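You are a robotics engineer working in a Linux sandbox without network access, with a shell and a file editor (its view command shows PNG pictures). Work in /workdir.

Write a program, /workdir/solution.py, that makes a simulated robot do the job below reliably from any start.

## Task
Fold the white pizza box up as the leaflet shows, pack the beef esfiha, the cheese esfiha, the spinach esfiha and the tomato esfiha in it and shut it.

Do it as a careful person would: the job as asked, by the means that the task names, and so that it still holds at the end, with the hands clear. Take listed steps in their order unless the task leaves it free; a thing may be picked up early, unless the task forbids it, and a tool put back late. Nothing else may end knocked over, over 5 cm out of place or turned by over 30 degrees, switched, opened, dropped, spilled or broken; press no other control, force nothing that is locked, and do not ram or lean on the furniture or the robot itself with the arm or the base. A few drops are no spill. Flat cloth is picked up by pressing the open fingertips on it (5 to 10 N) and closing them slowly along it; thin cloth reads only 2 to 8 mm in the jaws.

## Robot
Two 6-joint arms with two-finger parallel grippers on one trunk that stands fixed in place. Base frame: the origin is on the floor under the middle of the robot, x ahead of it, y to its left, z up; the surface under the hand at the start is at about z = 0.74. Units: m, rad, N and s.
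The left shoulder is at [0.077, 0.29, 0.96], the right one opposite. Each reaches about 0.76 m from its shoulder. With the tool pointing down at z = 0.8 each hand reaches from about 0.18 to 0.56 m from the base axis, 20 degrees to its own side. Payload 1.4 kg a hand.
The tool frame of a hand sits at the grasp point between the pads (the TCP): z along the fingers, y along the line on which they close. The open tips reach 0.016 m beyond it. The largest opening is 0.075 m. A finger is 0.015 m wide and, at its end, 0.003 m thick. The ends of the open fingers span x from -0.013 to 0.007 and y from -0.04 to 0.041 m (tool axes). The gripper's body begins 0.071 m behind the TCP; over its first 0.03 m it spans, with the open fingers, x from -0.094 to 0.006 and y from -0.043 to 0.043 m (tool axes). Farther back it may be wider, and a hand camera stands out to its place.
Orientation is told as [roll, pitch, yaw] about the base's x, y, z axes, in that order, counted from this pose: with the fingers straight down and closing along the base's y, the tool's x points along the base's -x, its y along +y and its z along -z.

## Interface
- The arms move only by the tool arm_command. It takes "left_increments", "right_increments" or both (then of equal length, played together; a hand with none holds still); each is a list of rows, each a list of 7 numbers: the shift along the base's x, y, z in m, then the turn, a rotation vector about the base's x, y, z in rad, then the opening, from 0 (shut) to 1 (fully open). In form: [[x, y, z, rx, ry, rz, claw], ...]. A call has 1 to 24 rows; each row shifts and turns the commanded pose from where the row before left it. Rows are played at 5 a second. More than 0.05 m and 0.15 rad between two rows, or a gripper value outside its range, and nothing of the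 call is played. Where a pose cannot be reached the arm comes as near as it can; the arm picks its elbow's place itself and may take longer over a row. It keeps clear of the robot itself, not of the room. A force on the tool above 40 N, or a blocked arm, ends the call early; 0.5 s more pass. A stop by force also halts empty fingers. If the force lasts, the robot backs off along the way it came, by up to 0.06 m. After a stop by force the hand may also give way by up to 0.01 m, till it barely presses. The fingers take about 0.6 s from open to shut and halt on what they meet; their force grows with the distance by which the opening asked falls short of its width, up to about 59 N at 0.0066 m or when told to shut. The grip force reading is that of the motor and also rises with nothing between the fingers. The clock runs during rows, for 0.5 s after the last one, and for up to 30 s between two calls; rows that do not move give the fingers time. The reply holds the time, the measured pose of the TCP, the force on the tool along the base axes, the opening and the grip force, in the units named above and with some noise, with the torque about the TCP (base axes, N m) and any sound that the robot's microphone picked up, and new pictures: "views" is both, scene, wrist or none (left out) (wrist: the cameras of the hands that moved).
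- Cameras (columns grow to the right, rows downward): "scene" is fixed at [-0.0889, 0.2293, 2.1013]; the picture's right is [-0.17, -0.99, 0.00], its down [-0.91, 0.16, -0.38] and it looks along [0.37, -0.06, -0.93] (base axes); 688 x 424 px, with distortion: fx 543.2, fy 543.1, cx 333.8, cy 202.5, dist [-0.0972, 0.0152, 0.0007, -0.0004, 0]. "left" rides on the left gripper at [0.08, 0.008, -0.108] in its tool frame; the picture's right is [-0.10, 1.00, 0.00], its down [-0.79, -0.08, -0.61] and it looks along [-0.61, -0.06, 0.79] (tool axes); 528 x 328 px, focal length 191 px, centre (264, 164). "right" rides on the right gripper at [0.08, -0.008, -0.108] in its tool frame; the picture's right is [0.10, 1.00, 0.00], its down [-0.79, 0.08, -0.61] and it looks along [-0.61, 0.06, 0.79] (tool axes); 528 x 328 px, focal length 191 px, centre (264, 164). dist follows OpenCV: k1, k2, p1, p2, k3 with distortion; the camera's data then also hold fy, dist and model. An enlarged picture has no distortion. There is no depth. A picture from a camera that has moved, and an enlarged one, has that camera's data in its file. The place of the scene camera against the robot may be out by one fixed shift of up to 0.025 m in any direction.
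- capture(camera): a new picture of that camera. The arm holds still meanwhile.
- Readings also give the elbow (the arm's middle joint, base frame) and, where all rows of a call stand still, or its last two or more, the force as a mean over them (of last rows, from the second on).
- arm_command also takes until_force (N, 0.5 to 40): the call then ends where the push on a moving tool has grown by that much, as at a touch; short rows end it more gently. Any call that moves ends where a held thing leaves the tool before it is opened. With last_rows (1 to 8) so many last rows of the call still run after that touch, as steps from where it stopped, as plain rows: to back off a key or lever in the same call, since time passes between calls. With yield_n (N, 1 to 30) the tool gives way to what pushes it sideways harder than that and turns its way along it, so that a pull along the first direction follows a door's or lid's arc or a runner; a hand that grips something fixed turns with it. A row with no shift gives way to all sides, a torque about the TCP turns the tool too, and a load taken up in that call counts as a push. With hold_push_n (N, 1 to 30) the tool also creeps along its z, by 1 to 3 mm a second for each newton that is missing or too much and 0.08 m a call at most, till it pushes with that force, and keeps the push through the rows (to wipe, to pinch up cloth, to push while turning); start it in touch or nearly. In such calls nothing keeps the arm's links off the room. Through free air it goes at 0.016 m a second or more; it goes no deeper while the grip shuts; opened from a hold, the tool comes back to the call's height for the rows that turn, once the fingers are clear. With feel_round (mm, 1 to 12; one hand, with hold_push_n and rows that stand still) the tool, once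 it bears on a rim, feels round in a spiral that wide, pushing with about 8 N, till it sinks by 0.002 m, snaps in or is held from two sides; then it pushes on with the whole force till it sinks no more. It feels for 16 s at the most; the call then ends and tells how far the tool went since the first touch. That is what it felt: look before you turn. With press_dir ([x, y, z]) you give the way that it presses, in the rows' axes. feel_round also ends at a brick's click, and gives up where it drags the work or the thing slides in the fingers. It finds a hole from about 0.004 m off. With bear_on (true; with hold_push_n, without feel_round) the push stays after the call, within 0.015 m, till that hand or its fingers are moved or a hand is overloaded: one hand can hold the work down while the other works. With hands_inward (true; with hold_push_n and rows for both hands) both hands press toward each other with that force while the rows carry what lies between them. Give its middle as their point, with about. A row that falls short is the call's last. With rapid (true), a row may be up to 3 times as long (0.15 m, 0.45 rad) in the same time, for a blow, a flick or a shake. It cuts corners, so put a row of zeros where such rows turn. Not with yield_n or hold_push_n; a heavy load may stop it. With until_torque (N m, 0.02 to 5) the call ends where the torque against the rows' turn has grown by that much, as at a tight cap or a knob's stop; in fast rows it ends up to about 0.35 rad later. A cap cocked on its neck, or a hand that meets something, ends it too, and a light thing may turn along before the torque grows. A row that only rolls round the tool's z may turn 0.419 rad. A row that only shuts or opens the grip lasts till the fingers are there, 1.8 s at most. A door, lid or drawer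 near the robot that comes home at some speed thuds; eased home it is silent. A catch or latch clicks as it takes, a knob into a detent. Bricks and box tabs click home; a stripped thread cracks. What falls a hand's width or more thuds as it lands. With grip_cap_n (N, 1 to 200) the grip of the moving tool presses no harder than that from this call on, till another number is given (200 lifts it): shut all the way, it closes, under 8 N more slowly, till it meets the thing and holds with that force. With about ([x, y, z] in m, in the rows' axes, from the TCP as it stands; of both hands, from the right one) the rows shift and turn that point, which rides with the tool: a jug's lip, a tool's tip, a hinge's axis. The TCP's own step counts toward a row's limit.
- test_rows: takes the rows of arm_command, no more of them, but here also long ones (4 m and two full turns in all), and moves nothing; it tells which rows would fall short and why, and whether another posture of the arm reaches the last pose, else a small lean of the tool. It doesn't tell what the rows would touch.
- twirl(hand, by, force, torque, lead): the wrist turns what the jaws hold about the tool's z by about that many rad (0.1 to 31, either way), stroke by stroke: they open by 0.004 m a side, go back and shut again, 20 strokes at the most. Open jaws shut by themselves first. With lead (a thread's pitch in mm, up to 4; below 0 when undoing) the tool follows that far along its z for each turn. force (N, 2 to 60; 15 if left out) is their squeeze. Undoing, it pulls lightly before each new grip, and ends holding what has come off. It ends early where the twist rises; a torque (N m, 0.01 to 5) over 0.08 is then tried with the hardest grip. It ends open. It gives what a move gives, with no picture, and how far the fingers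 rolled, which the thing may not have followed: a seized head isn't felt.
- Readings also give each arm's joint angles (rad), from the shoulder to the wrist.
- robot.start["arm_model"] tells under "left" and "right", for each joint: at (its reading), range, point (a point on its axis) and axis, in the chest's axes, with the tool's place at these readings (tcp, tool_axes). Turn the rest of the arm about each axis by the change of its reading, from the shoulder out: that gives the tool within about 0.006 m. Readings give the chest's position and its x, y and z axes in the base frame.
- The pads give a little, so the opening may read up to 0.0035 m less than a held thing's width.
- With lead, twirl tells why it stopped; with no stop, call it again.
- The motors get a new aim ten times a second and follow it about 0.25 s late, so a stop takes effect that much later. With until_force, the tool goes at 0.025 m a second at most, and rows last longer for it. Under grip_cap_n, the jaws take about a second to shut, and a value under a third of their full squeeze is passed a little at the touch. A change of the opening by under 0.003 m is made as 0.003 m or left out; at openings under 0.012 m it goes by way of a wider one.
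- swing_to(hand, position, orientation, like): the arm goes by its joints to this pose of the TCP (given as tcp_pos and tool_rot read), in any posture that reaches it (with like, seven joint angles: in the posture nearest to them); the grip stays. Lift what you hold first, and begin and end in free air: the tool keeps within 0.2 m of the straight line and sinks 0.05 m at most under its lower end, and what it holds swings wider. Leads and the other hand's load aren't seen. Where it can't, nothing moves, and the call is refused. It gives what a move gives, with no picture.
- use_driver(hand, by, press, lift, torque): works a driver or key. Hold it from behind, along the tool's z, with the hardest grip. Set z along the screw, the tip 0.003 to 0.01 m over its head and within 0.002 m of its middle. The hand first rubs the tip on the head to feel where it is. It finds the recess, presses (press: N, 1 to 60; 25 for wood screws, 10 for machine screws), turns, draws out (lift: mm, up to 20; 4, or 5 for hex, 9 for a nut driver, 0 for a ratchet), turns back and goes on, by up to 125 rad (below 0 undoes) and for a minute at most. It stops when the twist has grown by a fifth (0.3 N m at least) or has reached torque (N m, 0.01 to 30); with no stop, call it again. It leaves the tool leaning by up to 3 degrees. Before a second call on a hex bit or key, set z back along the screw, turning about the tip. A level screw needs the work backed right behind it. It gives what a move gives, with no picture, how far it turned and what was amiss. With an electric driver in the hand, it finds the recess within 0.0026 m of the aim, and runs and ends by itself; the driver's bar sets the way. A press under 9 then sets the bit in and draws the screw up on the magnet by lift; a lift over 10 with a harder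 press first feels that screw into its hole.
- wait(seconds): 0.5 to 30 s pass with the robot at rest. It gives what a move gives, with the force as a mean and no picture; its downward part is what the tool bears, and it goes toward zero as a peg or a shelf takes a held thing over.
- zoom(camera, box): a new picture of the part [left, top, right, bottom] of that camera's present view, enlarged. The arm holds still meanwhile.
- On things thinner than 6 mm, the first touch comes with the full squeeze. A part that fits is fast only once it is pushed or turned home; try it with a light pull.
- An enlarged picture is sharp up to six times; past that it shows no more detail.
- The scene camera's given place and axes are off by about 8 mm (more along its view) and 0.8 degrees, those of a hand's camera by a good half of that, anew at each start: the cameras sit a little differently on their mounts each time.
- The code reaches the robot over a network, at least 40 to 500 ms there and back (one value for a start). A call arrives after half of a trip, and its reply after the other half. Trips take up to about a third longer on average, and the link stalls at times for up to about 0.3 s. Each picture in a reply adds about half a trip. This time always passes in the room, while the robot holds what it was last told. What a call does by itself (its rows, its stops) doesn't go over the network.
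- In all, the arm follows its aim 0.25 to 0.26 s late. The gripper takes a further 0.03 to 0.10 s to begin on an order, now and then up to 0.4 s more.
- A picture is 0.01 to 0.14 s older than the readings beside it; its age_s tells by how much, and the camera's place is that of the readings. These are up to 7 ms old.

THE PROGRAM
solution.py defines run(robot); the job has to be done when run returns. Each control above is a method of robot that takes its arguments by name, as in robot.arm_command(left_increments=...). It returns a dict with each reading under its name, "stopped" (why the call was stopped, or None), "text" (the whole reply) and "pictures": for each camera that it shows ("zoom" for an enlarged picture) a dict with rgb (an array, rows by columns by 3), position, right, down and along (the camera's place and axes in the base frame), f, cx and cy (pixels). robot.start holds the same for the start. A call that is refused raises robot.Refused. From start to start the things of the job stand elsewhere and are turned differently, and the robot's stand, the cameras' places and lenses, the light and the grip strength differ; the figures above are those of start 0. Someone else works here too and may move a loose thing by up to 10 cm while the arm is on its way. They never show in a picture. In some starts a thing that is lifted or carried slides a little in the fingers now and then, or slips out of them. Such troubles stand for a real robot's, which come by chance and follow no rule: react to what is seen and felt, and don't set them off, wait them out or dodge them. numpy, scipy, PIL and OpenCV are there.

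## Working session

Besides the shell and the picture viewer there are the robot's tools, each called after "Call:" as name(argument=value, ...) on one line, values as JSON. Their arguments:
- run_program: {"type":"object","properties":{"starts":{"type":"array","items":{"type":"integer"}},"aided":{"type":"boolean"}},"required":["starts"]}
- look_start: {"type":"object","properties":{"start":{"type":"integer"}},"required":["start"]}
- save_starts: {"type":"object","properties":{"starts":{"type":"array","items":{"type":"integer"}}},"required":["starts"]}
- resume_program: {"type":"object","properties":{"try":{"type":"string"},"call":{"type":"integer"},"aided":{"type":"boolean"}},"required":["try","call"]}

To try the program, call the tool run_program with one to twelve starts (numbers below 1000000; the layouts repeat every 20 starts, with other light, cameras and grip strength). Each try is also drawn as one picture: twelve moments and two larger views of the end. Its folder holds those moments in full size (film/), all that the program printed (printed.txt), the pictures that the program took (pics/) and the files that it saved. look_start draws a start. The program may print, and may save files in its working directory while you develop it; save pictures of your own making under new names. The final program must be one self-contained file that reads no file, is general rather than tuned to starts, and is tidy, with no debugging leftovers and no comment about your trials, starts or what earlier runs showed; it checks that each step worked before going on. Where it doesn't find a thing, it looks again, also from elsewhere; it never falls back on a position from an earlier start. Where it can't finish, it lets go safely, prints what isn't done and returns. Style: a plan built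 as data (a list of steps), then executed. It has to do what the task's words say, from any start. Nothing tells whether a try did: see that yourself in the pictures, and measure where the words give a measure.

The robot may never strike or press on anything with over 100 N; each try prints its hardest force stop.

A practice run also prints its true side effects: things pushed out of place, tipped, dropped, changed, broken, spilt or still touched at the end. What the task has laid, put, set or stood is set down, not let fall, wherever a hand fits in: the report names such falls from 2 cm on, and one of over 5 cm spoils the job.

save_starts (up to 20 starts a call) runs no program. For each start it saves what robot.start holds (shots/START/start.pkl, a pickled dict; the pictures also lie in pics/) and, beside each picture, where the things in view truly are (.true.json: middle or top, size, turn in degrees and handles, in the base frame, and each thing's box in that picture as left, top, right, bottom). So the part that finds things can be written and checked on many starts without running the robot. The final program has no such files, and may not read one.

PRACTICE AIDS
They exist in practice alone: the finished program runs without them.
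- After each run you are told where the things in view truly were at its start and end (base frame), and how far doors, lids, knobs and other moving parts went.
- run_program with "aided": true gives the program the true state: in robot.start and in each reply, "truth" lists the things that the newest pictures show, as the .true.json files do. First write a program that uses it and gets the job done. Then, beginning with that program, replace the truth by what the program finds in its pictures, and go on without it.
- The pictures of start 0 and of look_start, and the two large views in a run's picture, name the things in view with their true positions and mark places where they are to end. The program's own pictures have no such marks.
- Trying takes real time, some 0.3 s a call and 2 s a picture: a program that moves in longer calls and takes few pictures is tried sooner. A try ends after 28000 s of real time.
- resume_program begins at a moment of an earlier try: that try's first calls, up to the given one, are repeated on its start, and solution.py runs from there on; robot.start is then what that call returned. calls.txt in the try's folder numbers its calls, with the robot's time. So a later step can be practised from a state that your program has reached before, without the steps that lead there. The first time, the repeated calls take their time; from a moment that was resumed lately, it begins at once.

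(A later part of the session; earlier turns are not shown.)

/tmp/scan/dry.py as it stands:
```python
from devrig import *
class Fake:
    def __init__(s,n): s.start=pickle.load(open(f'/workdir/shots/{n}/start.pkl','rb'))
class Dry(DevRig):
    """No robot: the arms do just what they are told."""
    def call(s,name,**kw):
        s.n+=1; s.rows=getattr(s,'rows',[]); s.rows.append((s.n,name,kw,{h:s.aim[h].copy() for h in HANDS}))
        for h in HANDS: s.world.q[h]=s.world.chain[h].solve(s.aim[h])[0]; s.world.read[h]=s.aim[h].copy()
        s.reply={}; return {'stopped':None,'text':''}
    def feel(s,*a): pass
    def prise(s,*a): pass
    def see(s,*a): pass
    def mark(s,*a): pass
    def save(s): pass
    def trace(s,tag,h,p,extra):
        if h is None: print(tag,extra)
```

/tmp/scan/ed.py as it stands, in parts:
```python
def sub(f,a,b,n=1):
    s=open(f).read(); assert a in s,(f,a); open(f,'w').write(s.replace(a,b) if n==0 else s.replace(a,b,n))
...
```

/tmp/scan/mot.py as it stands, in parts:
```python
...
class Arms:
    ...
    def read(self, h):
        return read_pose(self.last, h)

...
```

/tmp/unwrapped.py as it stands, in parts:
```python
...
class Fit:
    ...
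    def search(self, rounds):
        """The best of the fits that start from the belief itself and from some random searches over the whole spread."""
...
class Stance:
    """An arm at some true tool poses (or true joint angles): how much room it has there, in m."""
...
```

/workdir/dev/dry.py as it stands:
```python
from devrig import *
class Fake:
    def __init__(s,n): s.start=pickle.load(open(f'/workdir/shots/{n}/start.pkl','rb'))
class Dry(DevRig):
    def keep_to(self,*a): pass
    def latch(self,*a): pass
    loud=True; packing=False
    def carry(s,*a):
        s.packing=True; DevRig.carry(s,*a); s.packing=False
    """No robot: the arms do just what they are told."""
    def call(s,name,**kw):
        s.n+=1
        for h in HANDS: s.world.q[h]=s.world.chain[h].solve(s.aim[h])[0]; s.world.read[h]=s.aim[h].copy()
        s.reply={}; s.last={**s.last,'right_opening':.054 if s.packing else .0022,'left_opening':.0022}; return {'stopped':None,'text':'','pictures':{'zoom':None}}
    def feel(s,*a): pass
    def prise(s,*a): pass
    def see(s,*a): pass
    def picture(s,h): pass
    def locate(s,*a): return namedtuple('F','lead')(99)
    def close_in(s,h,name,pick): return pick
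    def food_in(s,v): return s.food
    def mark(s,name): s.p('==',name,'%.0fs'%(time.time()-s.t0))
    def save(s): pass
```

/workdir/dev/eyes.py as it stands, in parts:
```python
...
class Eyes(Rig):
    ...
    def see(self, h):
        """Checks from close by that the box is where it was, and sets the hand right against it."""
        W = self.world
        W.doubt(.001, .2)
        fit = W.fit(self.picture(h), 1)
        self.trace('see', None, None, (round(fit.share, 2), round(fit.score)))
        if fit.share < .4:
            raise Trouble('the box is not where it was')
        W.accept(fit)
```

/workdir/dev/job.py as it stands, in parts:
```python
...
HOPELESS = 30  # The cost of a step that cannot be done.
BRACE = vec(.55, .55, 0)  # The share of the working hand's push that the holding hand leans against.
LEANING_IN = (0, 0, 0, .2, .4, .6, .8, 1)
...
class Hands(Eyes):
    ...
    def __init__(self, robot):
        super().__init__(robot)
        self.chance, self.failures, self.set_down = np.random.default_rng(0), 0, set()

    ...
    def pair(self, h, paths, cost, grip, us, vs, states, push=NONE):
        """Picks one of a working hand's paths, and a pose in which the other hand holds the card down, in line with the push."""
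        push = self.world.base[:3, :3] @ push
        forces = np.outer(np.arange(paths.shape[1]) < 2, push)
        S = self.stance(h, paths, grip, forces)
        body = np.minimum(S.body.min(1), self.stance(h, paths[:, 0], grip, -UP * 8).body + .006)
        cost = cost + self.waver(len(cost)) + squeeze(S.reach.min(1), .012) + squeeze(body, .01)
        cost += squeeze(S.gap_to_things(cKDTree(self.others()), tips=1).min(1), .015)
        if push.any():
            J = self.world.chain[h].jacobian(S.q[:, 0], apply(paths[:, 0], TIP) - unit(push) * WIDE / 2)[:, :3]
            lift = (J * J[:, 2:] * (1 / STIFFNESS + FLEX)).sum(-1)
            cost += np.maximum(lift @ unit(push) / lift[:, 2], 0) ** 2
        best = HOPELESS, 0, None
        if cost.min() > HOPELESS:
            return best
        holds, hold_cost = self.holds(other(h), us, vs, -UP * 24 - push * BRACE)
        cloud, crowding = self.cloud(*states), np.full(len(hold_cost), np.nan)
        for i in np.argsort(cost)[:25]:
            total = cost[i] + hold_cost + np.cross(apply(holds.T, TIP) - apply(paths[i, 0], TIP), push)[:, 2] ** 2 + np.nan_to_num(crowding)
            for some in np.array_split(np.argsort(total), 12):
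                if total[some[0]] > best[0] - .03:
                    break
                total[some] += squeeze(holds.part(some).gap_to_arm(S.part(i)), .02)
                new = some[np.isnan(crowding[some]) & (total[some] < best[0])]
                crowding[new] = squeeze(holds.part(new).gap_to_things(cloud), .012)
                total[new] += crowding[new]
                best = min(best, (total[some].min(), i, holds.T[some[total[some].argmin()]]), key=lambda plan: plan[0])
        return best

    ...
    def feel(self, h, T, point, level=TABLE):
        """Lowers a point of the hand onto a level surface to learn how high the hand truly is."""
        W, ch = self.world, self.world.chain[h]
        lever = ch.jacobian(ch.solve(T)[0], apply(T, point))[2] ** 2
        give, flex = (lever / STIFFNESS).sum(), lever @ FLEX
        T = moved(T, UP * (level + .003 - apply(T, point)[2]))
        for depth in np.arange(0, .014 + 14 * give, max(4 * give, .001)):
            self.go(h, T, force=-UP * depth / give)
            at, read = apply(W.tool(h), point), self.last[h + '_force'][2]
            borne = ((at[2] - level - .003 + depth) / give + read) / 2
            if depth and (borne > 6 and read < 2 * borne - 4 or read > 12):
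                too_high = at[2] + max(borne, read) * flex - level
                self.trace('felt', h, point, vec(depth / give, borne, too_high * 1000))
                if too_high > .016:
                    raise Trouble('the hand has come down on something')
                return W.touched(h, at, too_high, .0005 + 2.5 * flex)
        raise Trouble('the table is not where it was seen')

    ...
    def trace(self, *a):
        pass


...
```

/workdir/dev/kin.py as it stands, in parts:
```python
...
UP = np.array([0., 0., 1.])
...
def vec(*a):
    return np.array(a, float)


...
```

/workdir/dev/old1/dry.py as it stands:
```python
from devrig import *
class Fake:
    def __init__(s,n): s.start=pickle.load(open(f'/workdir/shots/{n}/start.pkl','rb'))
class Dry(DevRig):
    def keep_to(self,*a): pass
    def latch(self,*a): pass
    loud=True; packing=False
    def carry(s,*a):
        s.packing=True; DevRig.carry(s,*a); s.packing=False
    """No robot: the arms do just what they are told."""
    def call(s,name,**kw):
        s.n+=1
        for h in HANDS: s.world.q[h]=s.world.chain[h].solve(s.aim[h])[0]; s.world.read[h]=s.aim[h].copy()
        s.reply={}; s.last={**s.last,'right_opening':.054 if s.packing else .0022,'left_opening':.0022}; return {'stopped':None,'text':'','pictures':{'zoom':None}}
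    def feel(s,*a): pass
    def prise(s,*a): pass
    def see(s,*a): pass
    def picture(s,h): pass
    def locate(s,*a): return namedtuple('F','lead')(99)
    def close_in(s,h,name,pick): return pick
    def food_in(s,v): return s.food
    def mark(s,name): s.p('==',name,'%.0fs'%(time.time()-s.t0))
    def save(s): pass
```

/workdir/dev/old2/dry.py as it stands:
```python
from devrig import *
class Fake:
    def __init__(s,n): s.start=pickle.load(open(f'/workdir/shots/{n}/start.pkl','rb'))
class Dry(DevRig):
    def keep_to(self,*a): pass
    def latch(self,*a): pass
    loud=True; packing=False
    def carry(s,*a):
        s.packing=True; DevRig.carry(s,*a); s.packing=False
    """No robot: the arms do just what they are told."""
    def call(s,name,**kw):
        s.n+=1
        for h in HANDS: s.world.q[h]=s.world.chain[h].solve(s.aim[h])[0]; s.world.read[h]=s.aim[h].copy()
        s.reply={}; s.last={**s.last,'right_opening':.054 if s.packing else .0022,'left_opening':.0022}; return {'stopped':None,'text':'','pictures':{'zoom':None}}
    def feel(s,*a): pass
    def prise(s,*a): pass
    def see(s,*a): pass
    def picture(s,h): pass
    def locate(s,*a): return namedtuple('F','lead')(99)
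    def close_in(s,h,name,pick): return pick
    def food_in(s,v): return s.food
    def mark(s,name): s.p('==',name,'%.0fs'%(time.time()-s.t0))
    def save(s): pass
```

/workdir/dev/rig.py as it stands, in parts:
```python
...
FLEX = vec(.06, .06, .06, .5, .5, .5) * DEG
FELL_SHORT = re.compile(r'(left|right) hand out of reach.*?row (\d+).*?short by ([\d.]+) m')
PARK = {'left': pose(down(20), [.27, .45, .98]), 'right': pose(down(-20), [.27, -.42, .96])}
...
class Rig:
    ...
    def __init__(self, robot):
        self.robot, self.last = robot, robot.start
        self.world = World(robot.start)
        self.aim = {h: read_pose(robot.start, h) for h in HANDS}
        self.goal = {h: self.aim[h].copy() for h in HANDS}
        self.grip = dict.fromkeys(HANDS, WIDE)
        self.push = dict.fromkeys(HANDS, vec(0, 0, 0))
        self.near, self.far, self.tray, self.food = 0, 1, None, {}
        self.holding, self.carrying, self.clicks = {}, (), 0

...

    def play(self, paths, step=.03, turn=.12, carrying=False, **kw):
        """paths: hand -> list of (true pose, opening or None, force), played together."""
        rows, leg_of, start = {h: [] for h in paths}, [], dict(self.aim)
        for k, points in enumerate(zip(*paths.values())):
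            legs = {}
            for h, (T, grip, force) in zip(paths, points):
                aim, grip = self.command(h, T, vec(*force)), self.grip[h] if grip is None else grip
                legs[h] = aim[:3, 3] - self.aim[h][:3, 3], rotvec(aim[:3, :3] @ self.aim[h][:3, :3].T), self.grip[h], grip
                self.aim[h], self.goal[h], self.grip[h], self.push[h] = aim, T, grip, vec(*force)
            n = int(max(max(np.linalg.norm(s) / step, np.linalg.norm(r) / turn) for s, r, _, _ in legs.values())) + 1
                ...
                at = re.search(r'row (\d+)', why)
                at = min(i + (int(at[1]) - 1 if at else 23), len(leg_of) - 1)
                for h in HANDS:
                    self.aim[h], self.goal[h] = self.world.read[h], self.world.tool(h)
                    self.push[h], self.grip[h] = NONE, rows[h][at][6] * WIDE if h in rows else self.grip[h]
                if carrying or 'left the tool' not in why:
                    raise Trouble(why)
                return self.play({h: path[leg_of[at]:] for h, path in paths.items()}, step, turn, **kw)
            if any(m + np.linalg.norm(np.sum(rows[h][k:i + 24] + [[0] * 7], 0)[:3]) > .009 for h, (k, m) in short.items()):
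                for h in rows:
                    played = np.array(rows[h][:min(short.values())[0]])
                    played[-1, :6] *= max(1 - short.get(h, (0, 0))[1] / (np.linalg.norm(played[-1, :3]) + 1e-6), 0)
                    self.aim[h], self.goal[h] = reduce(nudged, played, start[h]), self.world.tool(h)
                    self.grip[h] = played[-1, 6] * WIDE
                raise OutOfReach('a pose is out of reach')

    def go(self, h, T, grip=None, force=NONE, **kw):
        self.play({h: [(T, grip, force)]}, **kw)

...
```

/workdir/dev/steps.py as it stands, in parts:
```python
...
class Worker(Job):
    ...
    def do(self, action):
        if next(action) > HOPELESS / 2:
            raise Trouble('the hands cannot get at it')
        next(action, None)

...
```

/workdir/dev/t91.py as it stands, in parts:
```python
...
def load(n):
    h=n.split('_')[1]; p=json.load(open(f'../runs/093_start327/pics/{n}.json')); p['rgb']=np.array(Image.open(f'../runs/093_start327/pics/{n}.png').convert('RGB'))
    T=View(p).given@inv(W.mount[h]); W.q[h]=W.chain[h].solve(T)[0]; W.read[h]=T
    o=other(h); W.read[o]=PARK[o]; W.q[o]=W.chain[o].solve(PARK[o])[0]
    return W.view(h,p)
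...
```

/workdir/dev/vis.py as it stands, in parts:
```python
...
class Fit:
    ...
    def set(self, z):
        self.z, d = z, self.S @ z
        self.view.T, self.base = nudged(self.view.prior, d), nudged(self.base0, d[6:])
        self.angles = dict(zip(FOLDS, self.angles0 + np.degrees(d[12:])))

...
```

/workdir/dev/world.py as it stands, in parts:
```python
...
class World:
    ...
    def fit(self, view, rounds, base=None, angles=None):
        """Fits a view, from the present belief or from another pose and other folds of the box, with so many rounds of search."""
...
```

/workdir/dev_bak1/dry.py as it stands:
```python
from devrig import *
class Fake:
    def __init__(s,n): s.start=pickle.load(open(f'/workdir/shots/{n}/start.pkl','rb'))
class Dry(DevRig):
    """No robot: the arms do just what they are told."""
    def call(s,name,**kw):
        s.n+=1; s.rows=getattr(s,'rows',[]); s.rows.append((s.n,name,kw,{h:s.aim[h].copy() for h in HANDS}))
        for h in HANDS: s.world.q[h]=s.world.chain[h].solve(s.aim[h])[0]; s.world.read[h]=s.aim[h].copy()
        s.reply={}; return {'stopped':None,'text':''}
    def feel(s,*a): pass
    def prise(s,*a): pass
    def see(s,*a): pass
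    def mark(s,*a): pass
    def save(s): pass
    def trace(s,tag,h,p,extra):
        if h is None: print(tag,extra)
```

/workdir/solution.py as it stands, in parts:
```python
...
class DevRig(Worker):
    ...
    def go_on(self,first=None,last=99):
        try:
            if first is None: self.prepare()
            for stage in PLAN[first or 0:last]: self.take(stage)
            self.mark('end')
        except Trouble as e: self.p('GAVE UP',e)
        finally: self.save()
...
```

```bash
cd /workdir/runs; for s in 327 347 367 387; do echo "#### $s"; awk '/^== fold in the near wing/{p=1} /^== raise the back/{p=0} p' 095_start$s/trace.txt | grep -v "place\|locate\| see \| in l" | awk '/ prise /{last=$0; n++; next} {if(last){print last " n=" n; last=""; n=0} print}' | sed -E "s/array\(//g; s/ +/ /g; s/hand out of reach//" | grep -v "felt r\|^MOVED\|pinched" | cut -c1-128; done | head -90
```

```text
#### 327
== fold in the near wing 2.2 @367 785s
367 plan ('left', [2.25], [10., 0., 5., 15.]), [ -4.3, 188.9])) 
384 felt l [-142.8 248.9 1.3] F [4. 2. 8.] [16. 7.6 0.8] [-11.5 6.9 0.7]
394 prise l [-118.7 250.6 23.4] F [-13. 3. -1.] [ 0.8 4.6 -0.8] wingN=31 [-5.5 4.8 3.7] n=9
397 over l [-48.9 257.4 8. ] F [-1. 0. 1.] wingN=11 [-5.1 5. 4. ]
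398 over l [-48.9 257.3 8. ] F [-0. -0. 1.] [-5.1 5. 4. ]
406 box [366. 130. -3.] [-8.5 7.1 1.4] 
410 box [363. 130. -4.] [-11.3 6.6 0.7] wingN=11(-2) wingF=93(+0)
== fold in the near wing 2.4 @410 881s
410 plan ('left', [2.72], [10., 0., 5., 15.]), [ -4.3, 189.2])) 
428 felt l [-140.5 247.7 1.2] F [3. 1. 7.] [16. 7. 0.7] [-11.1 7.1 0.8]
438 prise l [-118. 241.9 23.2] F [-12. 1. 2.] [ 1.5 -4.1 -0.9] wingN=47 [-10.5 7.1 0.9] n=9
441 over l [-59.2 246. 12.7] F [-3. -3. 4.] wingN=161 [-10.4 6.9 1.1]
442 over l [-59. 246.1 12.8] F [-4. -2. 5.] [-10.4 6.9 1.1]
450 box [365. 131. -4.] [-9.4 7.3 1. ] wingN=89(+1)
#### 347
== fold in the near wing 2.2 @362 826s
362 plan ('left', [2.23], [10., 0., 5., 15.]), [ -4.3, 188.9])) 
379 felt l [-140.8 249.2 0.9] F [2. 1. 6.] [16. 6.1 0.4] [-10.9 7.6 0.6]
387 prise l [-78.5 254.7 15.5] F [ 1. 2. -3.] [45.3 8.7 -0.8] wingN=0 [-4.1 6.2 4.6] n=7
388 BACK OFF the edge slipped off the finger
398 box [366. 129. -4.] [-8. 6.2 0.9] 
402 box [362. 128. -4.] [-11.7 5.8 0.6] wingF=92(+0)
== fold in the near wing 2.4 @402 908s
402 plan ('left', [2.65], [10., 0., 5., 15.]), [-16. , 205.3])) 
420 felt l [-141. 247.6 0.9] F [2. 0. 7.] [16. 6.5 0.4] [-12.3 5.9 0.5]
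430 prise l [-123.8 242.2 24.5] F [-14. 1. -1.] [-4.2 -3.8 0.4] wingN=32 [-11.8 6.3 0.7] n=9
433 over l [-83. 241.3 12.1] F [-7. 1. 6.] wingN=91 [-12.2 6.6 1.1]
434 over l [-82.9 241.4 12.1] F [-6. -0. 5.] [-12.2 6.6 1.1]
443 box [365. 131. -5.] [-9.2 7.2 0.9] wingN=51(+0)
448 box [365. 131. -5.] [-9.6 7.4 0.2] 
== fold in the near wing 1.1 @448 1026s
448 plan ('left', [1.53], [30., 0., 15., 15.]), [ -4.9, 174. ])) 
460 over l [-57.7 266.8 13. ] F [-2. -1. 6.] wingN=163 [-11.2 6.9 0.6]
461 over l [-57.6 266.8 13. ] F [-2. -0. 5.] [-11.2 6.9 0.6]
469 box [365. 132. -5.] [-8.9 7.3 1. ] wingN=90(+1)
#### 367
== fold in the near wing 2.2 @365 802s
365 plan ('left', [2.22], [-10., 0., 5., 15.]), [ -4.2, 173.8])) 
384 felt l [-142.5 228.1 1.4] F [-0. -1. 7.] [20. 9.2 0.8] [-9.6 7.8 0.9]
394 prise l [-118.1 229.7 24.4] F [-8. 6. -2.] [1.4 3.7 0.2] wingN=33 [-3.7 6.7 4.7] n=9
397 over l [-65.3 223.3 15.5] F [-2. -0. 9.] wingN=139 [-3.7 6.7 4.7]
398 over l [-64.7 223.6 15. ] F [-4. -1. 8.] wingN=141 [-3.7 6.7 4.7]
406 box [378. 129. -3.] [-7. 8.3 1.7] wingN=76(+0)
410 box [373. 129. -4.] [-11.2 8.2 0.9] wingF=93(+0)
== fold in the near wing 1.3 @410 901s
410 plan ('left', [1.53], [30., 0., 10., 15.]), [-15.4, 175.5])) 
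424 over l [-56.9 268.6 12. ] F [-1. -1. 6.] wingN=166 [-10.4 6.9 0.8]
425 over l [-56.7 268.6 11.8] F [-2. -2. 4.] [-10.4 6.9 0.8]
433 box [377. 133. -4.] [-9.4 7.8 1.1] wingN=94(-6)
#### 387
== fold in the near wing 2.3 @366 902s
366 plan ('left', [2.33], [10., 0., 5., 15.]), [ -4.2, 188.9])) 
384 felt l [-140.3 248.5 1.2] F [1. 1. 9.] [20. 9.6 0.7] [-11.2 6.5 0.7]
392 prise l [-76.8 254.1 15.1] F [ 0. 1. -3.] [47. 8.1 -1.1] wingN=0 [-5.2 6.4 4.3] n=7
393 BACK OFF the edge slipped off the finger
403 box [362. 128. -4.] [-13.1 5.8 0.9] 
407 box [360. 128. -4.] [-14.3 4.9 0.4] wingF=95(+0)
== fold in the near wing 2.5 @407 1001s
407 plan ('left', [2.63], [10., 0., 5., 15.]), [-15.9, 205.4])) 
426 felt l [-149.4 249.7 1.6] F [2. 1. 4.] [20. 8. 0.9] [-13.6 4.6 0.3]
428 prise l [-72.6 255.3 11.8] F [-1. -0. -2.] [54. 9.3 9.7] [-13.4 4.5 0.3] n=1
429 BACK OFF the edge slipped off the finger
439 box [366. 125. -3.] [-9.1 5.7 1.1] 
444 box [365. 123. -4.] [-10.3 3.9 0.3] 
== fold in the near wing 2.2 @444 1095s
444 plan ('left', [2.43], [10., 0., 5., 15.]), [ -4.2, 189.2])) 
461 felt l [-143.2 250.2 0.8] F [ 0. -1. 10.] [20. 9.4 0.2] [-11.8 5.2 0.4]
469 prise l [-88.1 252.6 16.5] F [ 1. 0. -3.] [35.7 6.6 0.2] wingN=0 [-6.1 4.2 4.2] n=7
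470 BACK OFF the edge slipped off the finger
480 box [360. 127. -7.] [-9. 6.3 1.2] 
484 box [356. 127. -8.] [-12.9 6.5 0.7] 
== fold in the near wing 4.6 @484 1182s
484 plan (0.02, 'right', 'front', [1., 0., 0.])) 
496 box [322. 124. -7.] [-9. 5.8 1.5] 
496 plan ('left', [2.88], [10., 0., 10., 15.]), [ -0.9, 219.9])) 
515 felt l [-137.9 248.3 0.8] F [ 2. 2. 16.] [20. 11.4 0.5] [-10.5 5.3 1.2]
525 prise l [-121.7 246.7 25. ] F [-14. 1. -1.] [-2.2 0.7 0.9] wingN=35 [-9.4 4.3 1.8] n=9
STOP 527 stopped in row 1 (left hand): the force on the tool passed its limit at 40 N (the readings
527 BACK OFF stopped in row 1 (left hand): the force on the tool passed its limit at 40 N (th
537 box [315. 122. -8.] [-13.8 6.8 1.1] 
541 box [315. 121. -8.] [-14.2 5.7 0.7] wingN=13(+0)
== fold in the near wing 0.6 @541 1304s
541 plan ('left', [0.83], [10., 0., 10., 15.]), [-19.1, 219.9])) 
555 over l [-62.4 244.7 13.2] F [-1. -1. 5.] wingN=158 [-13.9 4.6 0.4]
556 over l [-62.3 244.7 13. ] F [-2. -1. 5.] [-13.9 4.6 0.4]
564 box [318. 123. -8.] [-10.9 6.2 1. ] wingN=88(+1)
```

```bash
cd /workdir/dev; cat > t94.py <<'E'
import pickle,glob,re,sys,numpy as np,collections
M=collections.defaultdict(list); short=[]
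for d in sorted(glob.glob('../runs/%s_*'%sys.argv[1])):
    log={l[0]:l[3] for l in pickle.load(open(d+'/log.pkl','rb'))}
    T=open(d+'/trace.txt').read()
    for b in T.split('== ')[1:]:
        name=re.sub(r' [\d.]+ @.*','',b.split('\n')[0]); best={}
        for m in re.finditer(r'^(\d+) (in|prise|over|rise|roll|scoop) ([lr]) ',b,re.M):
            r=log[int(m[1])]; h={'l':'right','r':'left'}[m[3]]
            best[m[2]]=max(best.get(m[2],0),np.linalg.norm(r[h+'_force']))
        for k,v in best.items(): M[name[-18:],k].append(v)
        for m in re.finditer(r'^HEARD (\d+) (.*)\n(\d+) felt (.*)',b,re.M):
            if m[1]==m[3]: short.append((d[-3:],name[-16:],m[2][:5],re.search(r'row 1: (.*)',m[2])[1][:52],m[4][:70]))
for k,v in M.items():
    if max(v)>25: print(k,len(v),'med %.0f max %.0f'%(np.median(v),max(v)))
for s in short: print(s)
E
python3 t94.py 095 | cut -c1-220; python3 t94.py 087 | grep "'" | grep -v " med " | cut -c1-220 | head
```

```text
(' the far side wall', 'in') 12 med 28 max 30
(' the far side wall', 'prise') 12 med 29 max 31
(' the far side wall', 'over') 12 med 27 max 28
('the near side wall', 'in') 15 med 27 max 28
('the near side wall', 'prise') 15 med 27 max 29
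('the near side wall', 'over') 12 med 27 max 27
('wall over the ears', 'in') 12 med 26 max 28
('wall over the ears', 'prise') 12 med 27 max 29
('wall over the ears', 'rise') 12 med 27 max 28
('wall over the ears', 'roll') 12 med 28 max 30
('d in the near wing', 'in') 17 med 26 max 29
('d in the near wing', 'prise') 17 med 26 max 29
('d in the near wing', 'over') 15 med 24 max 26
('ld in the far wing', 'in') 14 med 29 max 32
('ld in the far wing', 'prise') 14 med 30 max 32
('ld in the far wing', 'over') 12 med 26 max 28
('k wall and the lid', 'in') 12 med 24 max 27
('k wall and the lid', 'prise') 12 med 25 max 28
('k wall and the lid', 'rise') 12 med 25 max 29
('204', 'e near side wall', 'left ', "the arm would meet the robot's body; short by 0.004 ", 'l [-151.6   52.2    1.1] F [2. 0. 6.] [16.   6.4  0.6]  [0.3 8.5 0.9]')
('364', 'e near side wall', 'left ', "the arm would meet the robot's body; short by 0.004 ", 'l [-154.6   54.2    1.6] F [-1.  1.  1.] [20.   6.7  1. ]  [0.9 9.3 0.')
('364', 'e near side wall', 'left ', "the arm would meet the robot's body; short by 0.004 ", 'l [-156.    30.2    2.4] F [-2. -0.  1.] [16.   6.5  1.9]  [0.6 9.6 0.')
('364', 'e near side wall', 'left ', "the arm would meet the robot's body; short by 0.004 ", 'l [-155.5   30.4    1.5] F [-1.  1.  1.] [20.   6.5  0.9]  [1.1 7.4 0.')
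```

```bash
cd /workdir/dev; cat > t95.py <<'E'
from dry import *
class R: start={}
for run,st,ns in (('095_start364',133,range(157,166)),('095_start364',180,range(193,200)),('095_start364',245,range(258,275))):
    import glob
    f=min(glob.glob(f'../runs/{run}/state_*.pkl'),key=lambda f:abs(int(f.split('_')[-1][:-4])-st))
    A=Dry(R,resume=f); W=A.world; ch=W.chain['left']; log={l[0]:l for l in pickle.load(open(f'../runs/{run}/log.pkl','rb'))}
    x=W.x.copy(); W.x=x*0
    out=[]
    for n in ns:
        l=log[n]
        if l[1]!='arm_command': continue
        out.append('%d:%.1f%s(z%.0f F%.0f)'%(n,Stance(W,'left',l[6]['left'],.075).body*1e3,'!' if 'reach' in l[3]['text'] else '',l[3]['left_tcp_pos'][2]*1e3,l[3]['left_force'][2]))
    print(f[-14:],' '.join(out))
E
python3 t95.py; rm -f trace.txt brief.txt; awk '/^== raise the near side/{p++} /^== fold/{p=0} p==4' ../runs/095_start364/trace.txt | grep "plan\|place\|felt\|box" | cut -c1-130
```

```text
/state_133.pkl 158:2.9(z768 F1) 159:2.8(z764 F2) 160:0.2(z762 F1) 161:-2.3(z760 F-1) 162:-4.8(z760 F-3) 163:-7.3!(z760 F1) 164:-9.8!(z760 F1) 165:59.0(z781 F2)
/state_180.pkl 193:3.5(z769 F2) 194:3.4(z764 F-0) 195:0.7(z763 F-1) 196:-1.9(z762 F-1) 197:-4.5(z761 F2) 198:-7.1!(z761 F1) 199:59.0(z782 F-1)
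/state_249.pkl 258:223.3(z828 F-1) 259:93.3(z939 F0) 262:93.5(z940 F1) 263:21.0(z798 F0) 266:20.7(z797 F0) 267:20.7(z797 F1) 268:20.7(z797 F1) 269:20.7(z797 F1) 270:20.7(z797 F1) 273:15.3(z770 F3) 274:15.3(z764 F1)
249 place (array([390., 185.,   7.]), 2.0) 
249 place (array([340., 185., -14.]), 1.4) 
249 place (array([330., 185.,   0.]), 17.3) 
249 place (array([400., 200.,   0.]), 1.7) 
249 place (array([360., 200.,  14.]), 2.0) 
249 place (array([370., 245.,  -7.]), 1.4) 
249 place (array([330., 185.,  14.]), 7.7) 
249 place (array([320., 185.,  -7.]), 21.7) 
249 place (array([380., 245.,   7.]), 1.9) 
249 place (array([340., 245.,   0.]), 3.9) 
249 place (array([390., 200.,  14.]), 2.1) 
249 place (array([340., 230., -14.]), 1.5) 
249 place (array([400., 245.,   0.]), 1.3) 
249 place (array([310., 185.,   7.]), 30) 
249 plan (0.18, 'left', 'sideF', array([0., 0., 0.])) 
261 box [369. 240.  -6.] [0.5 7.  0.2] 
261 plan ('left', [1.12, 30.0], array([-25.,   0.,   5.,  15.]), array([ -4.8, -57.2])) 
269 felt r [ -9.5 -62.1   3.9] F [-2. -4. 10.] [12.   9.2  0.2] sideF=87 [1.3 7.8 0.2]
279 felt l [-158.7  -18.6    0.1] F [ 2.  0. 10.] [20.   8.9 -0.3]  [1.7 7.4 0.2]
300 box [370. 240.  -7.] [0.8 5.2 0.1] bearN=-13(+0) sideN=87(+3) fearN=-13(+0)
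```

```bash
cd /workdir/runs; for s in 204 344; do awk '/^== fold in the far wing/{p++} /^== (raise the back|fold in the near)/{p=0} p==1' 095_start$s/trace.txt | grep -v "place\|locate\| see \|pinched\|MOVED" | sed -E "s/array\(//g; s/ +/ /g" | cut -c1-120 | head -14; done; awk '/^== fold in the flap/{p++} /^== pack/{p=0} p' 095_start204/trace.txt | grep -v "place\|pinched\|MOVED" | sed -E "s/array\(//g; s/ +/ /g" | cut -c1-120 | head -20; for s in 344 360; do grep "^== " 095_start$s/brief.txt | sed -E 's/.* @//' | tr '\n' ' '; echo; done
```

```text
== fold in the far wing 9.7 @403 957s
403 plan (0.0, 'left', 'front', [1., 0., 0.])) 
415 box [362. 94. 13.] [0.7 9.5 0.9] 
415 plan ('left', [0.45], [-10., 1., 15., -15.]), [ 6.2, 224.6])) 
423 felt r [ 9.7 219.6 5.7] F [3. 2. 8.] [8. 6.9 2.7] wingN=89 [0.7 9.1 0.5]
431 felt l [141.5 248.1 0.5] F [2. 1. 7.] [12. 6.4 -0.4] [0.7 9.2 0.5]
432 in l [132.6 247.7 -0.6] F [16. -0. 2.] [0.8 9.2 0.5]
433 prise l [132.7 247.7 -0.6] F [11. 1. 0.] [ 6.1 1.7 -2.8] [0.8 9.2 0.5]
434 prise l [132.7 247.6 2.3] F [13. -0. -3.] [ 6.1 1.6 -0.9] wingF=4 [0.8 9.2 0.5]
435 prise l [132.9 247.7 3.3] F [13. 0. -3.] [ 6.3 1.7 -0.2] wingF=6 [0.8 9.2 0.5]
436 prise l [ 69.5 239.7 13.7] F [-1. -1. 1.] [-57.1 -6.3 10.1] wingF=0 [0.8 9.2 0.5]
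437 BACK OFF the edge slipped off the finger
448 box [362. 93. 14.] [0.8 8.1 0.9] 
452 box [362. 94. 13.] [1.2 9. 0.6] 
== fold in the far wing 30.0 @366 996s
366 plan (0.0, 'left', 'sideN', [1., 0., 0.])) 
378 box [360. 95. 14.] [0.5 7.8 0.8] 
378 plan ('left', [0.44], [-10., 1., 15., -15.]), [ 6.2, 224.5])) 
386 felt r [ 9. 221. 8.1] F [ 3. 2. 11.] [8. 8.8 7.3] [0.8 8.2 0.2]
395 felt l [141.3 247.3 0.4] F [-3. 1. 10.] [16. 9.4 -0.6] [0.9 8.4 0.2]
396 in l [131.4 246.7 -0.5] F [10. 0. 2.] [1. 8.4 0.2]
397 prise l [131.8 246.6 1. ] F [12. 0. -2.] [ 5.2 0.6 -1.1] wingF=2 [1. 8.4 0.2]
398 prise l [131.7 247. 2.6] F [15. 1. -1.] [ 5.1 1. -0.6] wingF=5 [1. 8.4 0.2]
399 prise l [131.4 246.8 3.1] F [15. 1. -2.] [ 4.8 0.8 -0.5] [1. 8.4 0.2]
400 prise l [132.3 244.2 5. ] F [16. 1. -1.] [ 5.7 -1.8 1.4] wingF=2 [1. 8.4 0.2]
401 prise l [ 70.3 235.4 20. ] F [ 2. 0. -1.] [-55.8 -10.6 12.4] wingF=0 [1. 8.2 0.4]
402 BACK OFF the edge slipped off the finger
412 box [361. 98. 14.] [1.2 7.3 0.7] 
== fold in the flap 0.1 @529 1211s
529 plan ('left', [0.11, 30.0], [ 1., 15., 0., 130.]), [ -0., -25.])) 
533 see (0.39, 3) [ 2. 11.1 1.1]
533 BACK OFF the box is not where it was
542 locate (0.67, 87, 24.7) [ 2.1 11.2 1.3]
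542 box [364. 99. 14.] [ 2.5 12.2 1.4] 
546 locate (0.71, 58, 27.6) [ 2.4 12. 1.3]
546 box [356. 98. 13.] [-4.9 10.7 0.7] 
== fold in the flap 0.1 @546 1264s
546 plan ('left', [0.31, 30.0], [ 1., 15., 0., 130.]), [ 5.1, -24.5])) 
550 see (0.43, 7) [-4.9 10.8 0.6]
554 felt r [ 2.2 -26.1 4. ] F [ 4. 2. 10.] [12. 8.3 0.5] [-6.9 9.7 0.2]
557 see (0.44, 9) [-6.8 9.8 0.2]
561 twisted l [ 2.6 292.7 95.5] F [-0. 0. 0.] flap=131 [-6.9 8.9 0.1]
569 locate (0.66, 82, 20.1) [-6.8 9. 0.3]
569 box [362. 99. 13.] [ 0.6 10.3 1.1] flap=70(-3) back=26(-1)
91 154s 129 261s 177 407s 200 485s 223 568s 260 715s 295 833s 366 996s 416 1114s 454 1195s 508 1339s 546 1433s 571 1508s 599 1566s 626 1615s 654 1669s 681 1725s 725 1837s 
90 156s 127 253s 164 358s 188 444s 211 524s 238 604s 262 686s 331 831s 369 931s 423 1086s 461 1171s 484 1233s 511 1287s 539 1339s 567 1396s 595 1455s 626 1537s 
```

```bash
cd /workdir/dev; cat > t96.py <<'E'
import re,glob,collections,numpy as np
M=collections.defaultdict(list)
for f in sorted(glob.glob('../runs/08[5-7]_*/trace.txt')+glob.glob('../runs/09[4-9]_*/trace.txt')):
    for b in open(f).read().split('== ')[1:]:
        name=re.sub(r' [\d.]+ @.*','',b.split('\n')[0]); name=re.sub('pack.*','pack',name)
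        for k,m in enumerate(re.finditer(r'see \(([\d.]+), (-?\d+)\)',b)):
            M[name,k if 'shut' in name else 0].append((float(m[1]),int(m[2]),f[8:20]))
for k,v in M.items():
    v.sort(); print(k,len(v),'med %.2f'%np.median([x[0] for x in v]),[(a,b,c[-6:-1] if c[-1]=='/' else c[-3:]) for a,b,c in v[:4] if a<.6])
E
python3 t96.py | cut -c1-190
```

```text
('press the lid down', 0) 1 med 0.66 []
('shut the lid', 0) 25 med 0.66 [(0.52, 26, '367'), (0.54, 27, 'art90'), (0.59, 37, 'art75')]
('shut the lid', 1) 25 med 0.69 [(0.52, 29, '367'), (0.58, 34, '344')]
('raise the far side wall', 0) 73 med 0.92 [(0.43, 0, 'art72'), (0.5, 14, 'art72')]
('raise the near side wall', 0) 72 med 0.93 []
('fold in the far front ear', 0) 75 med 0.84 []
('fold in the far back ear', 0) 62 med 0.85 []
('fold in the near front ear', 0) 56 med 0.76 [(0.56, 15, '204'), (0.56, 18, '387')]
('fold in the near back ear', 0) 56 med 0.83 []
('roll the front wall over the ears', 0) 94 med 0.81 []
('fold in the far wing', 0) 77 med 0.91 []
('fold in the near wing', 0) 91 med 0.92 []
('raise the back wall and the lid', 0) 57 med 0.76 [(0.58, 35, '383'), (0.59, 38, '383')]
('fold in the flap', 0) 57 med 0.62 [(0.35, -1, 'art72'), (0.38, 2, 'art72'), (0.39, 3, '204'), (0.41, 6, 'art72')]
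('shut the lid', 2) 7 med 0.68 [(0.58, 40, '324')]
('pack', 0) 1 med 0.83 []
```

```bash
cd /workdir/dev; mkdir -p old5; cp kin.py model.py vis.py world.py space.py find.py rig.py eyes.py job.py steps.py main.py old5/; python3 final.py | tail -3; cp ../solution.py final_095.py; python3 - <<'E'
from ed import *
sub('job.py','BRACE = vec(.55, .55, 0)','BRACE = vec(.75, .75, 0)')
sub('job.py','grip, -UP * 8).body + .006)','grip, -UP * 16).body + .006)')
sub('job.py','self.go(h, T, force=-UP * depth / give)','self.go(h, T, force=-UP * depth / give, slack=.001)')
sub('rig.py','''    def play(self, paths, step=.03, turn=.12, carrying=False, **kw):
        """paths: hand -> list of (true pose, opening or None, force), played together."""''','''    def play(self, paths, step=.03, turn=.12, carrying=False, slack=.009, **kw):
        """paths: hand -> list of (true pose, opening or None, force), played together. slack: how far a hand may fall short."""''')
sub('rig.py','0)[:3]) > .009 for h','0)[:3]) > slack for h')
sub('rig.py','self.holding, self.carrying, self.clicks = {}, (), 0','self.holding, self.carrying, self.clicks, self.failures = {}, (), 0, 0')
sub('job.py','self.chance, self.failures, self.set_down = np.random.default_rng(0), 0, set()','self.chance, self.set_down = np.random.default_rng(0), set()')
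sub('eyes.py','''and sets the hand right against it."""''','''and sets the hand right against it.
        Where a step keeps failing though the box is found in its place, a poorer view will do."""''')
sub('eyes.py','if fit.share < .4:','if fit.share < .4 - .03 * min(self.failures, 4):')
E
cat > e33.py <<'E'
def run(robot):
    DevRig(robot).go_on(None,5)
E
./b.sh e33.py
```

```text
used once ['run']
1955 lines; {120: 78, 130: 0, 140: 0, 150: 0, 160: 0}
```

Call:
run_program(starts=[327,347,367,387,407,364,204,404,221,214,326,212], aided=true)

```text
start 327: the program ran to its end; ended at 857 s after 491 calls; force stops 0; side effects: none; picture: runs/096_start327/film.png
truly, at the start (base frame, m): white pizza box middle [0.377, 0.209, 0.741], turned -1.0 degrees; beef esfiha middle [0.501, -0.133, 0.752], turned 68.0 degrees; white pizza box inside top [0.377, 0.211, 0.743], turned -1.0 degrees; cheese esfiha middle [0.417, -0.159, 0.752], turned 138.0 degrees; spinach esfiha middle [0.376, -0.081, 0.752], turned -152.0 degrees; tomato esfiha middle [0.291, -0.107, 0.752], turned -82.0 degrees; white pizza box front wall middle [0.375, 0.088, 0.741], turned to -0.0 degrees (shut 90.0, open 0.0); esfiha tray middle [0.396, -0.12, 0.744], turned 68.0 degrees; white pizza box wall top middle [0.374, 0.061, 0.741], turned to -0.0 degrees (shut 90.0, open 0.0); white pizza box left side middle [0.261, 0.211, 0.741], turned to 0.0 degrees (shut 90.0, open 0.0); white pizza box left front ear middle [0.259, 0.089, 0.741], turned to -0.0 degrees (shut 90.0, open 0.0); white pizza box inner wall middle [0.374, 0.034, 0.741], turned to 0.0 degrees (shut 90.0, open 0.0); white pizza box right side middle [0.493, 0.207, 0.741], turned to 0.0 degrees (shut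 90.0, open 0.0); white pizza box right front ear middle [0.49, 0.085, 0.741], turned to -0.0 degrees (shut 90.0, open 0.0); white pizza box back wall middle [0.379, 0.33, 0.741], turned to -0.0 degrees (shut 90.0, open 0.0); white pizza box left back ear middle [0.264, 0.332, 0.741], turned to 0.0 degrees (shut 90.0, open 0.0)
truly, at the end (base frame, m): white pizza box middle [0.356, 0.122, 0.741], turned -8.0 degrees; beef esfiha middle [0.501, -0.133, 0.752], turned 68.0 degrees; white pizza box inside top [0.356, 0.124, 0.743], turned -8.0 degrees; cheese esfiha middle [0.417, -0.159, 0.752], turned 138.0 degrees; spinach esfiha middle [0.356, -0.12, 0.752], turned -156.0 degrees; tomato esfiha middle [0.291, -0.107, 0.752], turned -82.0 degrees; white pizza box left lid wing middle [0.298, 0.329, 0.843], turned to 89.1 degrees (shut 90.0, open 0.0); white pizza box lid middle [0.386, 0.326, 0.827], turned to 9.3 degrees (shut 90.0, open 0.0); white pizza box left back ear middle [0.305, 0.224, 0.766], turned to 90.1 degrees (shut 90.0, open 0.0); white pizza box lid flap middle [0.398, 0.409, 0.9], turned to 1.5 degrees (shut 90.0, open 0.0); white pizza box left side middle [0.265, 0.135, 0.766], turned to 89.2 degrees (shut 90.0, open 0.0); white pizza box right lid wing middle [0.469, 0.304, 0.843], turned to 94.0 degrees (shut 90.0, open 0.0); white pizza box back wall middle [0.373, 0.238, 0.754], turned to 31.9 degrees (shut 90.0, open 0.0); white pizza box right back ear middle [0.434, 0.205, 0.766], turned to 89.2 degrees (shut 90.0, open 0.0); white pizza box wall top middle [0.342, 0.03, 0.79], turned to 78.9 degrees (shut 90.0, open 0.0); white pizza box right side middle [0.447, 0.109, 0.766], turned to 88.7 degrees (shut 90.0, open 0.0)
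truly, parts that move: white pizza box front wall turns from 90 (shut) to 0 (open) degrees: -0 at the start, -3.3 to 90.8 on the way, 89.5 at the end; white pizza box wall top turns from 90 (shut) to 0 (open) degrees: -0 at the start, -0.5 to 97.4 on the way, 78.9 at the end; white pizza box left side turns from 90 (shut) to 0 (open) degrees: 0 at the start, 0 to 147.7 on the way, 89.2 at the end; white pizza box left front ear turns from 90 (shut) to 0 (open) degrees: -0 at the start, -32.3 to 160.1 on the way, 89.6 at the end; white pizza box inner wall turns from 90 (shut) to 0 (open) degrees: 0 at the start, 0 to 109 on the way, 100 at the end; white pizza box right side turns from 90 (shut) to 0 (open) degrees: 0 at the start, 0 to 146.9 on the way, 88.7 at the end; white pizza box right front ear turns from 90 (shut) to 0 (open) degrees: -0 at the start, -28.5 to 155 on the way, 89.6 at the end; white pizza box back wall turns from 90 (shut) to 0 (open) degrees: -0 at the start, -1.1 to 90.5 on the way, 31.9 at the end
While trying to fold in the near wing: the edge slipped off the finger.
TIME 1127 cpu 92 sim 857 {'arm_command': 841, 'wait': 101, 'capture': 39, 'zoom': 9}

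start 347: the program ran to its end; ended at 930 s after 516 calls; force stops 0; side effects: none; picture: runs/096_start347/film.png
truly, at the start (base frame, m): white pizza box middle [0.377, 0.209, 0.741], turned -1.0 degrees; beef esfiha middle [0.501, -0.133, 0.752], turned 68.0 degrees; white pizza box inside top [0.377, 0.211, 0.743], turned -1.0 degrees; cheese esfiha middle [0.417, -0.159, 0.752], turned 138.0 degrees; spinach esfiha middle [0.376, -0.081, 0.752], turned -152.0 degrees; tomato esfiha middle [0.291, -0.107, 0.752], turned -82.0 degrees; esfiha tray middle [0.396, -0.12, 0.744], turned 68.0 degrees; white pizza box front wall middle [0.375, 0.088, 0.741], turned to -0.0 degrees (shut 90.0, open 0.0); white pizza box left side middle [0.261, 0.211, 0.741], turned to 0.0 degrees (shut 90.0, open 0.0); white pizza box wall top middle [0.374, 0.061, 0.741], turned to -0.0 degrees (shut 90.0, open 0.0); white pizza box left front ear middle [0.259, 0.089, 0.741], turned to -0.0 degrees (shut 90.0, open 0.0); white pizza box right side middle [0.493, 0.207, 0.741], turned to 0.0 degrees (shut 90.0, open 0.0); white pizza box inner wall middle [0.374, 0.034, 0.741], turned to 0.0 degrees (shut 90.0, open 0.0); white pizza box back wall middle [0.379, 0.33, 0.741], turned to -0.0 degrees (shut 90.0, open 0.0); white pizza box right front ear middle [0.49, 0.085, 0.741], turned to -0.0 degrees (shut 90.0, open 0.0); white pizza box left back ear middle [0.264, 0.332, 0.741], turned to 0.0 degrees (shut 90.0, open 0.0)
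truly, at the end (base frame, m): white pizza box middle [0.371, 0.124, 0.741], turned -2.0 degrees; beef esfiha middle [0.501, -0.133, 0.752], turned 68.0 degrees; white pizza box inside top [0.371, 0.125, 0.743], turned -2.0 degrees; cheese esfiha middle [0.417, -0.159, 0.752], turned 138.0 degrees; spinach esfiha middle [0.376, -0.081, 0.752], turned -152.0 degrees; tomato esfiha middle [0.291, -0.107, 0.752], turned -82.0 degrees; white pizza box left lid wing middle [0.292, 0.32, 0.847], turned to 89.1 degrees (shut 90.0, open 0.0); white pizza box lid middle [0.379, 0.327, 0.831], turned to 9.3 degrees (shut 90.0, open 0.0); white pizza box lid flap middle [0.383, 0.408, 0.907], turned to 0.8 degrees (shut 90.0, open 0.0); white pizza box left back ear middle [0.31, 0.22, 0.766], turned to 90.0 degrees (shut 90.0, open 0.0); white pizza box right lid wing middle [0.465, 0.313, 0.847], turned to 92.3 degrees (shut 90.0, open 0.0); white pizza box back wall middle [0.376, 0.24, 0.755], turned to 33.9 degrees (shut 90.0, open 0.0); white pizza box left side middle [0.279, 0.127, 0.766], turned to 89.3 degrees (shut 90.0, open 0.0); white pizza box right back ear middle [0.44, 0.214, 0.766], turned to 90.0 degrees (shut 90.0, open 0.0); white pizza box wall top middle [0.367, 0.03, 0.79], turned to 80.3 degrees (shut 90.0, open 0.0); white pizza box right side middle [0.463, 0.12, 0.766], turned to 88.7 degrees (shut 90.0, open 0.0)
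truly, parts that move: white pizza box front wall turns from 90 (shut) to 0 (open) degrees: -0 at the start, -1 to 90.6 on the way, 89.5 at the end; white pizza box left side turns from 90 (shut) to 0 (open) degrees: 0 at the start, 0 to 145.9 on the way, 89.3 at the end; white pizza box wall top turns from 90 (shut) to 0 (open) degrees: -0 at the start, -0.4 to 97.3 on the way, 80.3 at the end; white pizza box left front ear turns from 90 (shut) to 0 (open) degrees: -0 at the start, -27.1 to 160 on the way, 89.6 at the end; white pizza box right side turns from 90 (shut) to 0 (open) degrees: 0 at the start, 0 to 146.6 on the way, 88.7 at the end; white pizza box inner wall turns from 90 (shut) to 0 (open) degrees: 0 at the start, 0 to 108.9 on the way, 98.7 at the end; white pizza box back wall turns from 90 (shut) to 0 (open) degrees: -0 at the start, -1.9 to 90.5 on the way, 33.9 at the end; white pizza box right front ear turns from 90 (shut) to 0 (open) degrees: -0 at the start, -27.9 to 155.8 on the way, 89.6 at the end
While trying to fold in the near wing: the edge slipped off the finger.
TIME 1195 cpu 104 sim 929 {'arm_command': 875, 'wait': 114, 'capture': 45, 'zoom': 10}

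start 367: the program ran to its end; ended at 821 s after 458 calls; force stops 0; side effects: none; picture: runs/096_start367/film.png
truly, at the start (base frame, m): white pizza box middle [0.377, 0.209, 0.741], turned -1.0 degrees; beef esfiha middle [0.501, -0.133, 0.752], turned 68.0 degrees; white pizza box inside top [0.377, 0.211, 0.743], turned -1.0 degrees; cheese esfiha middle [0.417, -0.159, 0.752], turned 138.0 degrees; spinach esfiha middle [0.376, -0.081, 0.752], turned -152.0 degrees; tomato esfiha middle [0.291, -0.107, 0.752], turned -82.0 degrees; white pizza box left side middle [0.261, 0.211, 0.741], turned to 0.0 degrees (shut 90.0, open 0.0); white pizza box front wall middle [0.375, 0.088, 0.741], turned to -0.0 degrees (shut 90.0, open 0.0); white pizza box back wall middle [0.379, 0.33, 0.741], turned to -0.0 degrees (shut 90.0, open 0.0); white pizza box left front ear middle [0.259, 0.089, 0.741], turned to -0.0 degrees (shut 90.0, open 0.0); white pizza box wall top middle [0.374, 0.061, 0.741], turned to -0.0 degrees (shut 90.0, open 0.0); white pizza box right side middle [0.493, 0.207, 0.741], turned to 0.0 degrees (shut 90.0, open 0.0); white pizza box left back ear middle [0.264, 0.332, 0.741], turned to 0.0 degrees (shut 90.0, open 0.0); white pizza box inner wall middle [0.374, 0.034, 0.741], turned to 0.0 degrees (shut 90.0, open 0.0); white pizza box right front ear middle [0.49, 0.085, 0.741], turned to -0.0 degrees (shut 90.0, open 0.0); white pizza box right back ear middle [0.495, 0.327, 0.741], turned to 0.0 degrees (shut 90.0, open 0.0)
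truly, at the end (base frame, m): white pizza box middle [0.358, 0.122, 0.741], turned -8.0 degrees; beef esfiha middle [0.501, -0.133, 0.752], turned 68.0 degrees; white pizza box inside top [0.358, 0.123, 0.743], turned -8.0 degrees; cheese esfiha middle [0.417, -0.159, 0.752], turned 138.0 degrees; spinach esfiha middle [0.376, -0.081, 0.752], turned -152.0 degrees; tomato esfiha middle [0.291, -0.107, 0.752], turned -82.0 degrees; white pizza box left lid wing middle [0.3, 0.328, 0.845], turned to 87.5 degrees (shut 90.0, open 0.0); white pizza box lid middle [0.388, 0.325, 0.828], turned to 9.6 degrees (shut 90.0, open 0.0); white pizza box lid flap middle [0.4, 0.406, 0.903], turned to 0.4 degrees (shut 90.0, open 0.0); white pizza box left back ear middle [0.307, 0.223, 0.766], turned to 90.6 degrees (shut 90.0, open 0.0); white pizza box right lid wing middle [0.472, 0.302, 0.845], turned to 91.1 degrees (shut 90.0, open 0.0); white pizza box left side middle [0.267, 0.135, 0.766], turned to 89.1 degrees (shut 90.0, open 0.0); white pizza box back wall middle [0.375, 0.237, 0.754], turned to 32.4 degrees (shut 90.0, open 0.0); white pizza box right back ear middle [0.436, 0.204, 0.766], turned to 90.1 degrees (shut 90.0, open 0.0); white pizza box wall top middle [0.344, 0.029, 0.79], turned to 80.4 degrees (shut 90.0, open 0.0); white pizza box right side middle [0.449, 0.108, 0.766], turned to 89.6 degrees (shut 90.0, open 0.0)
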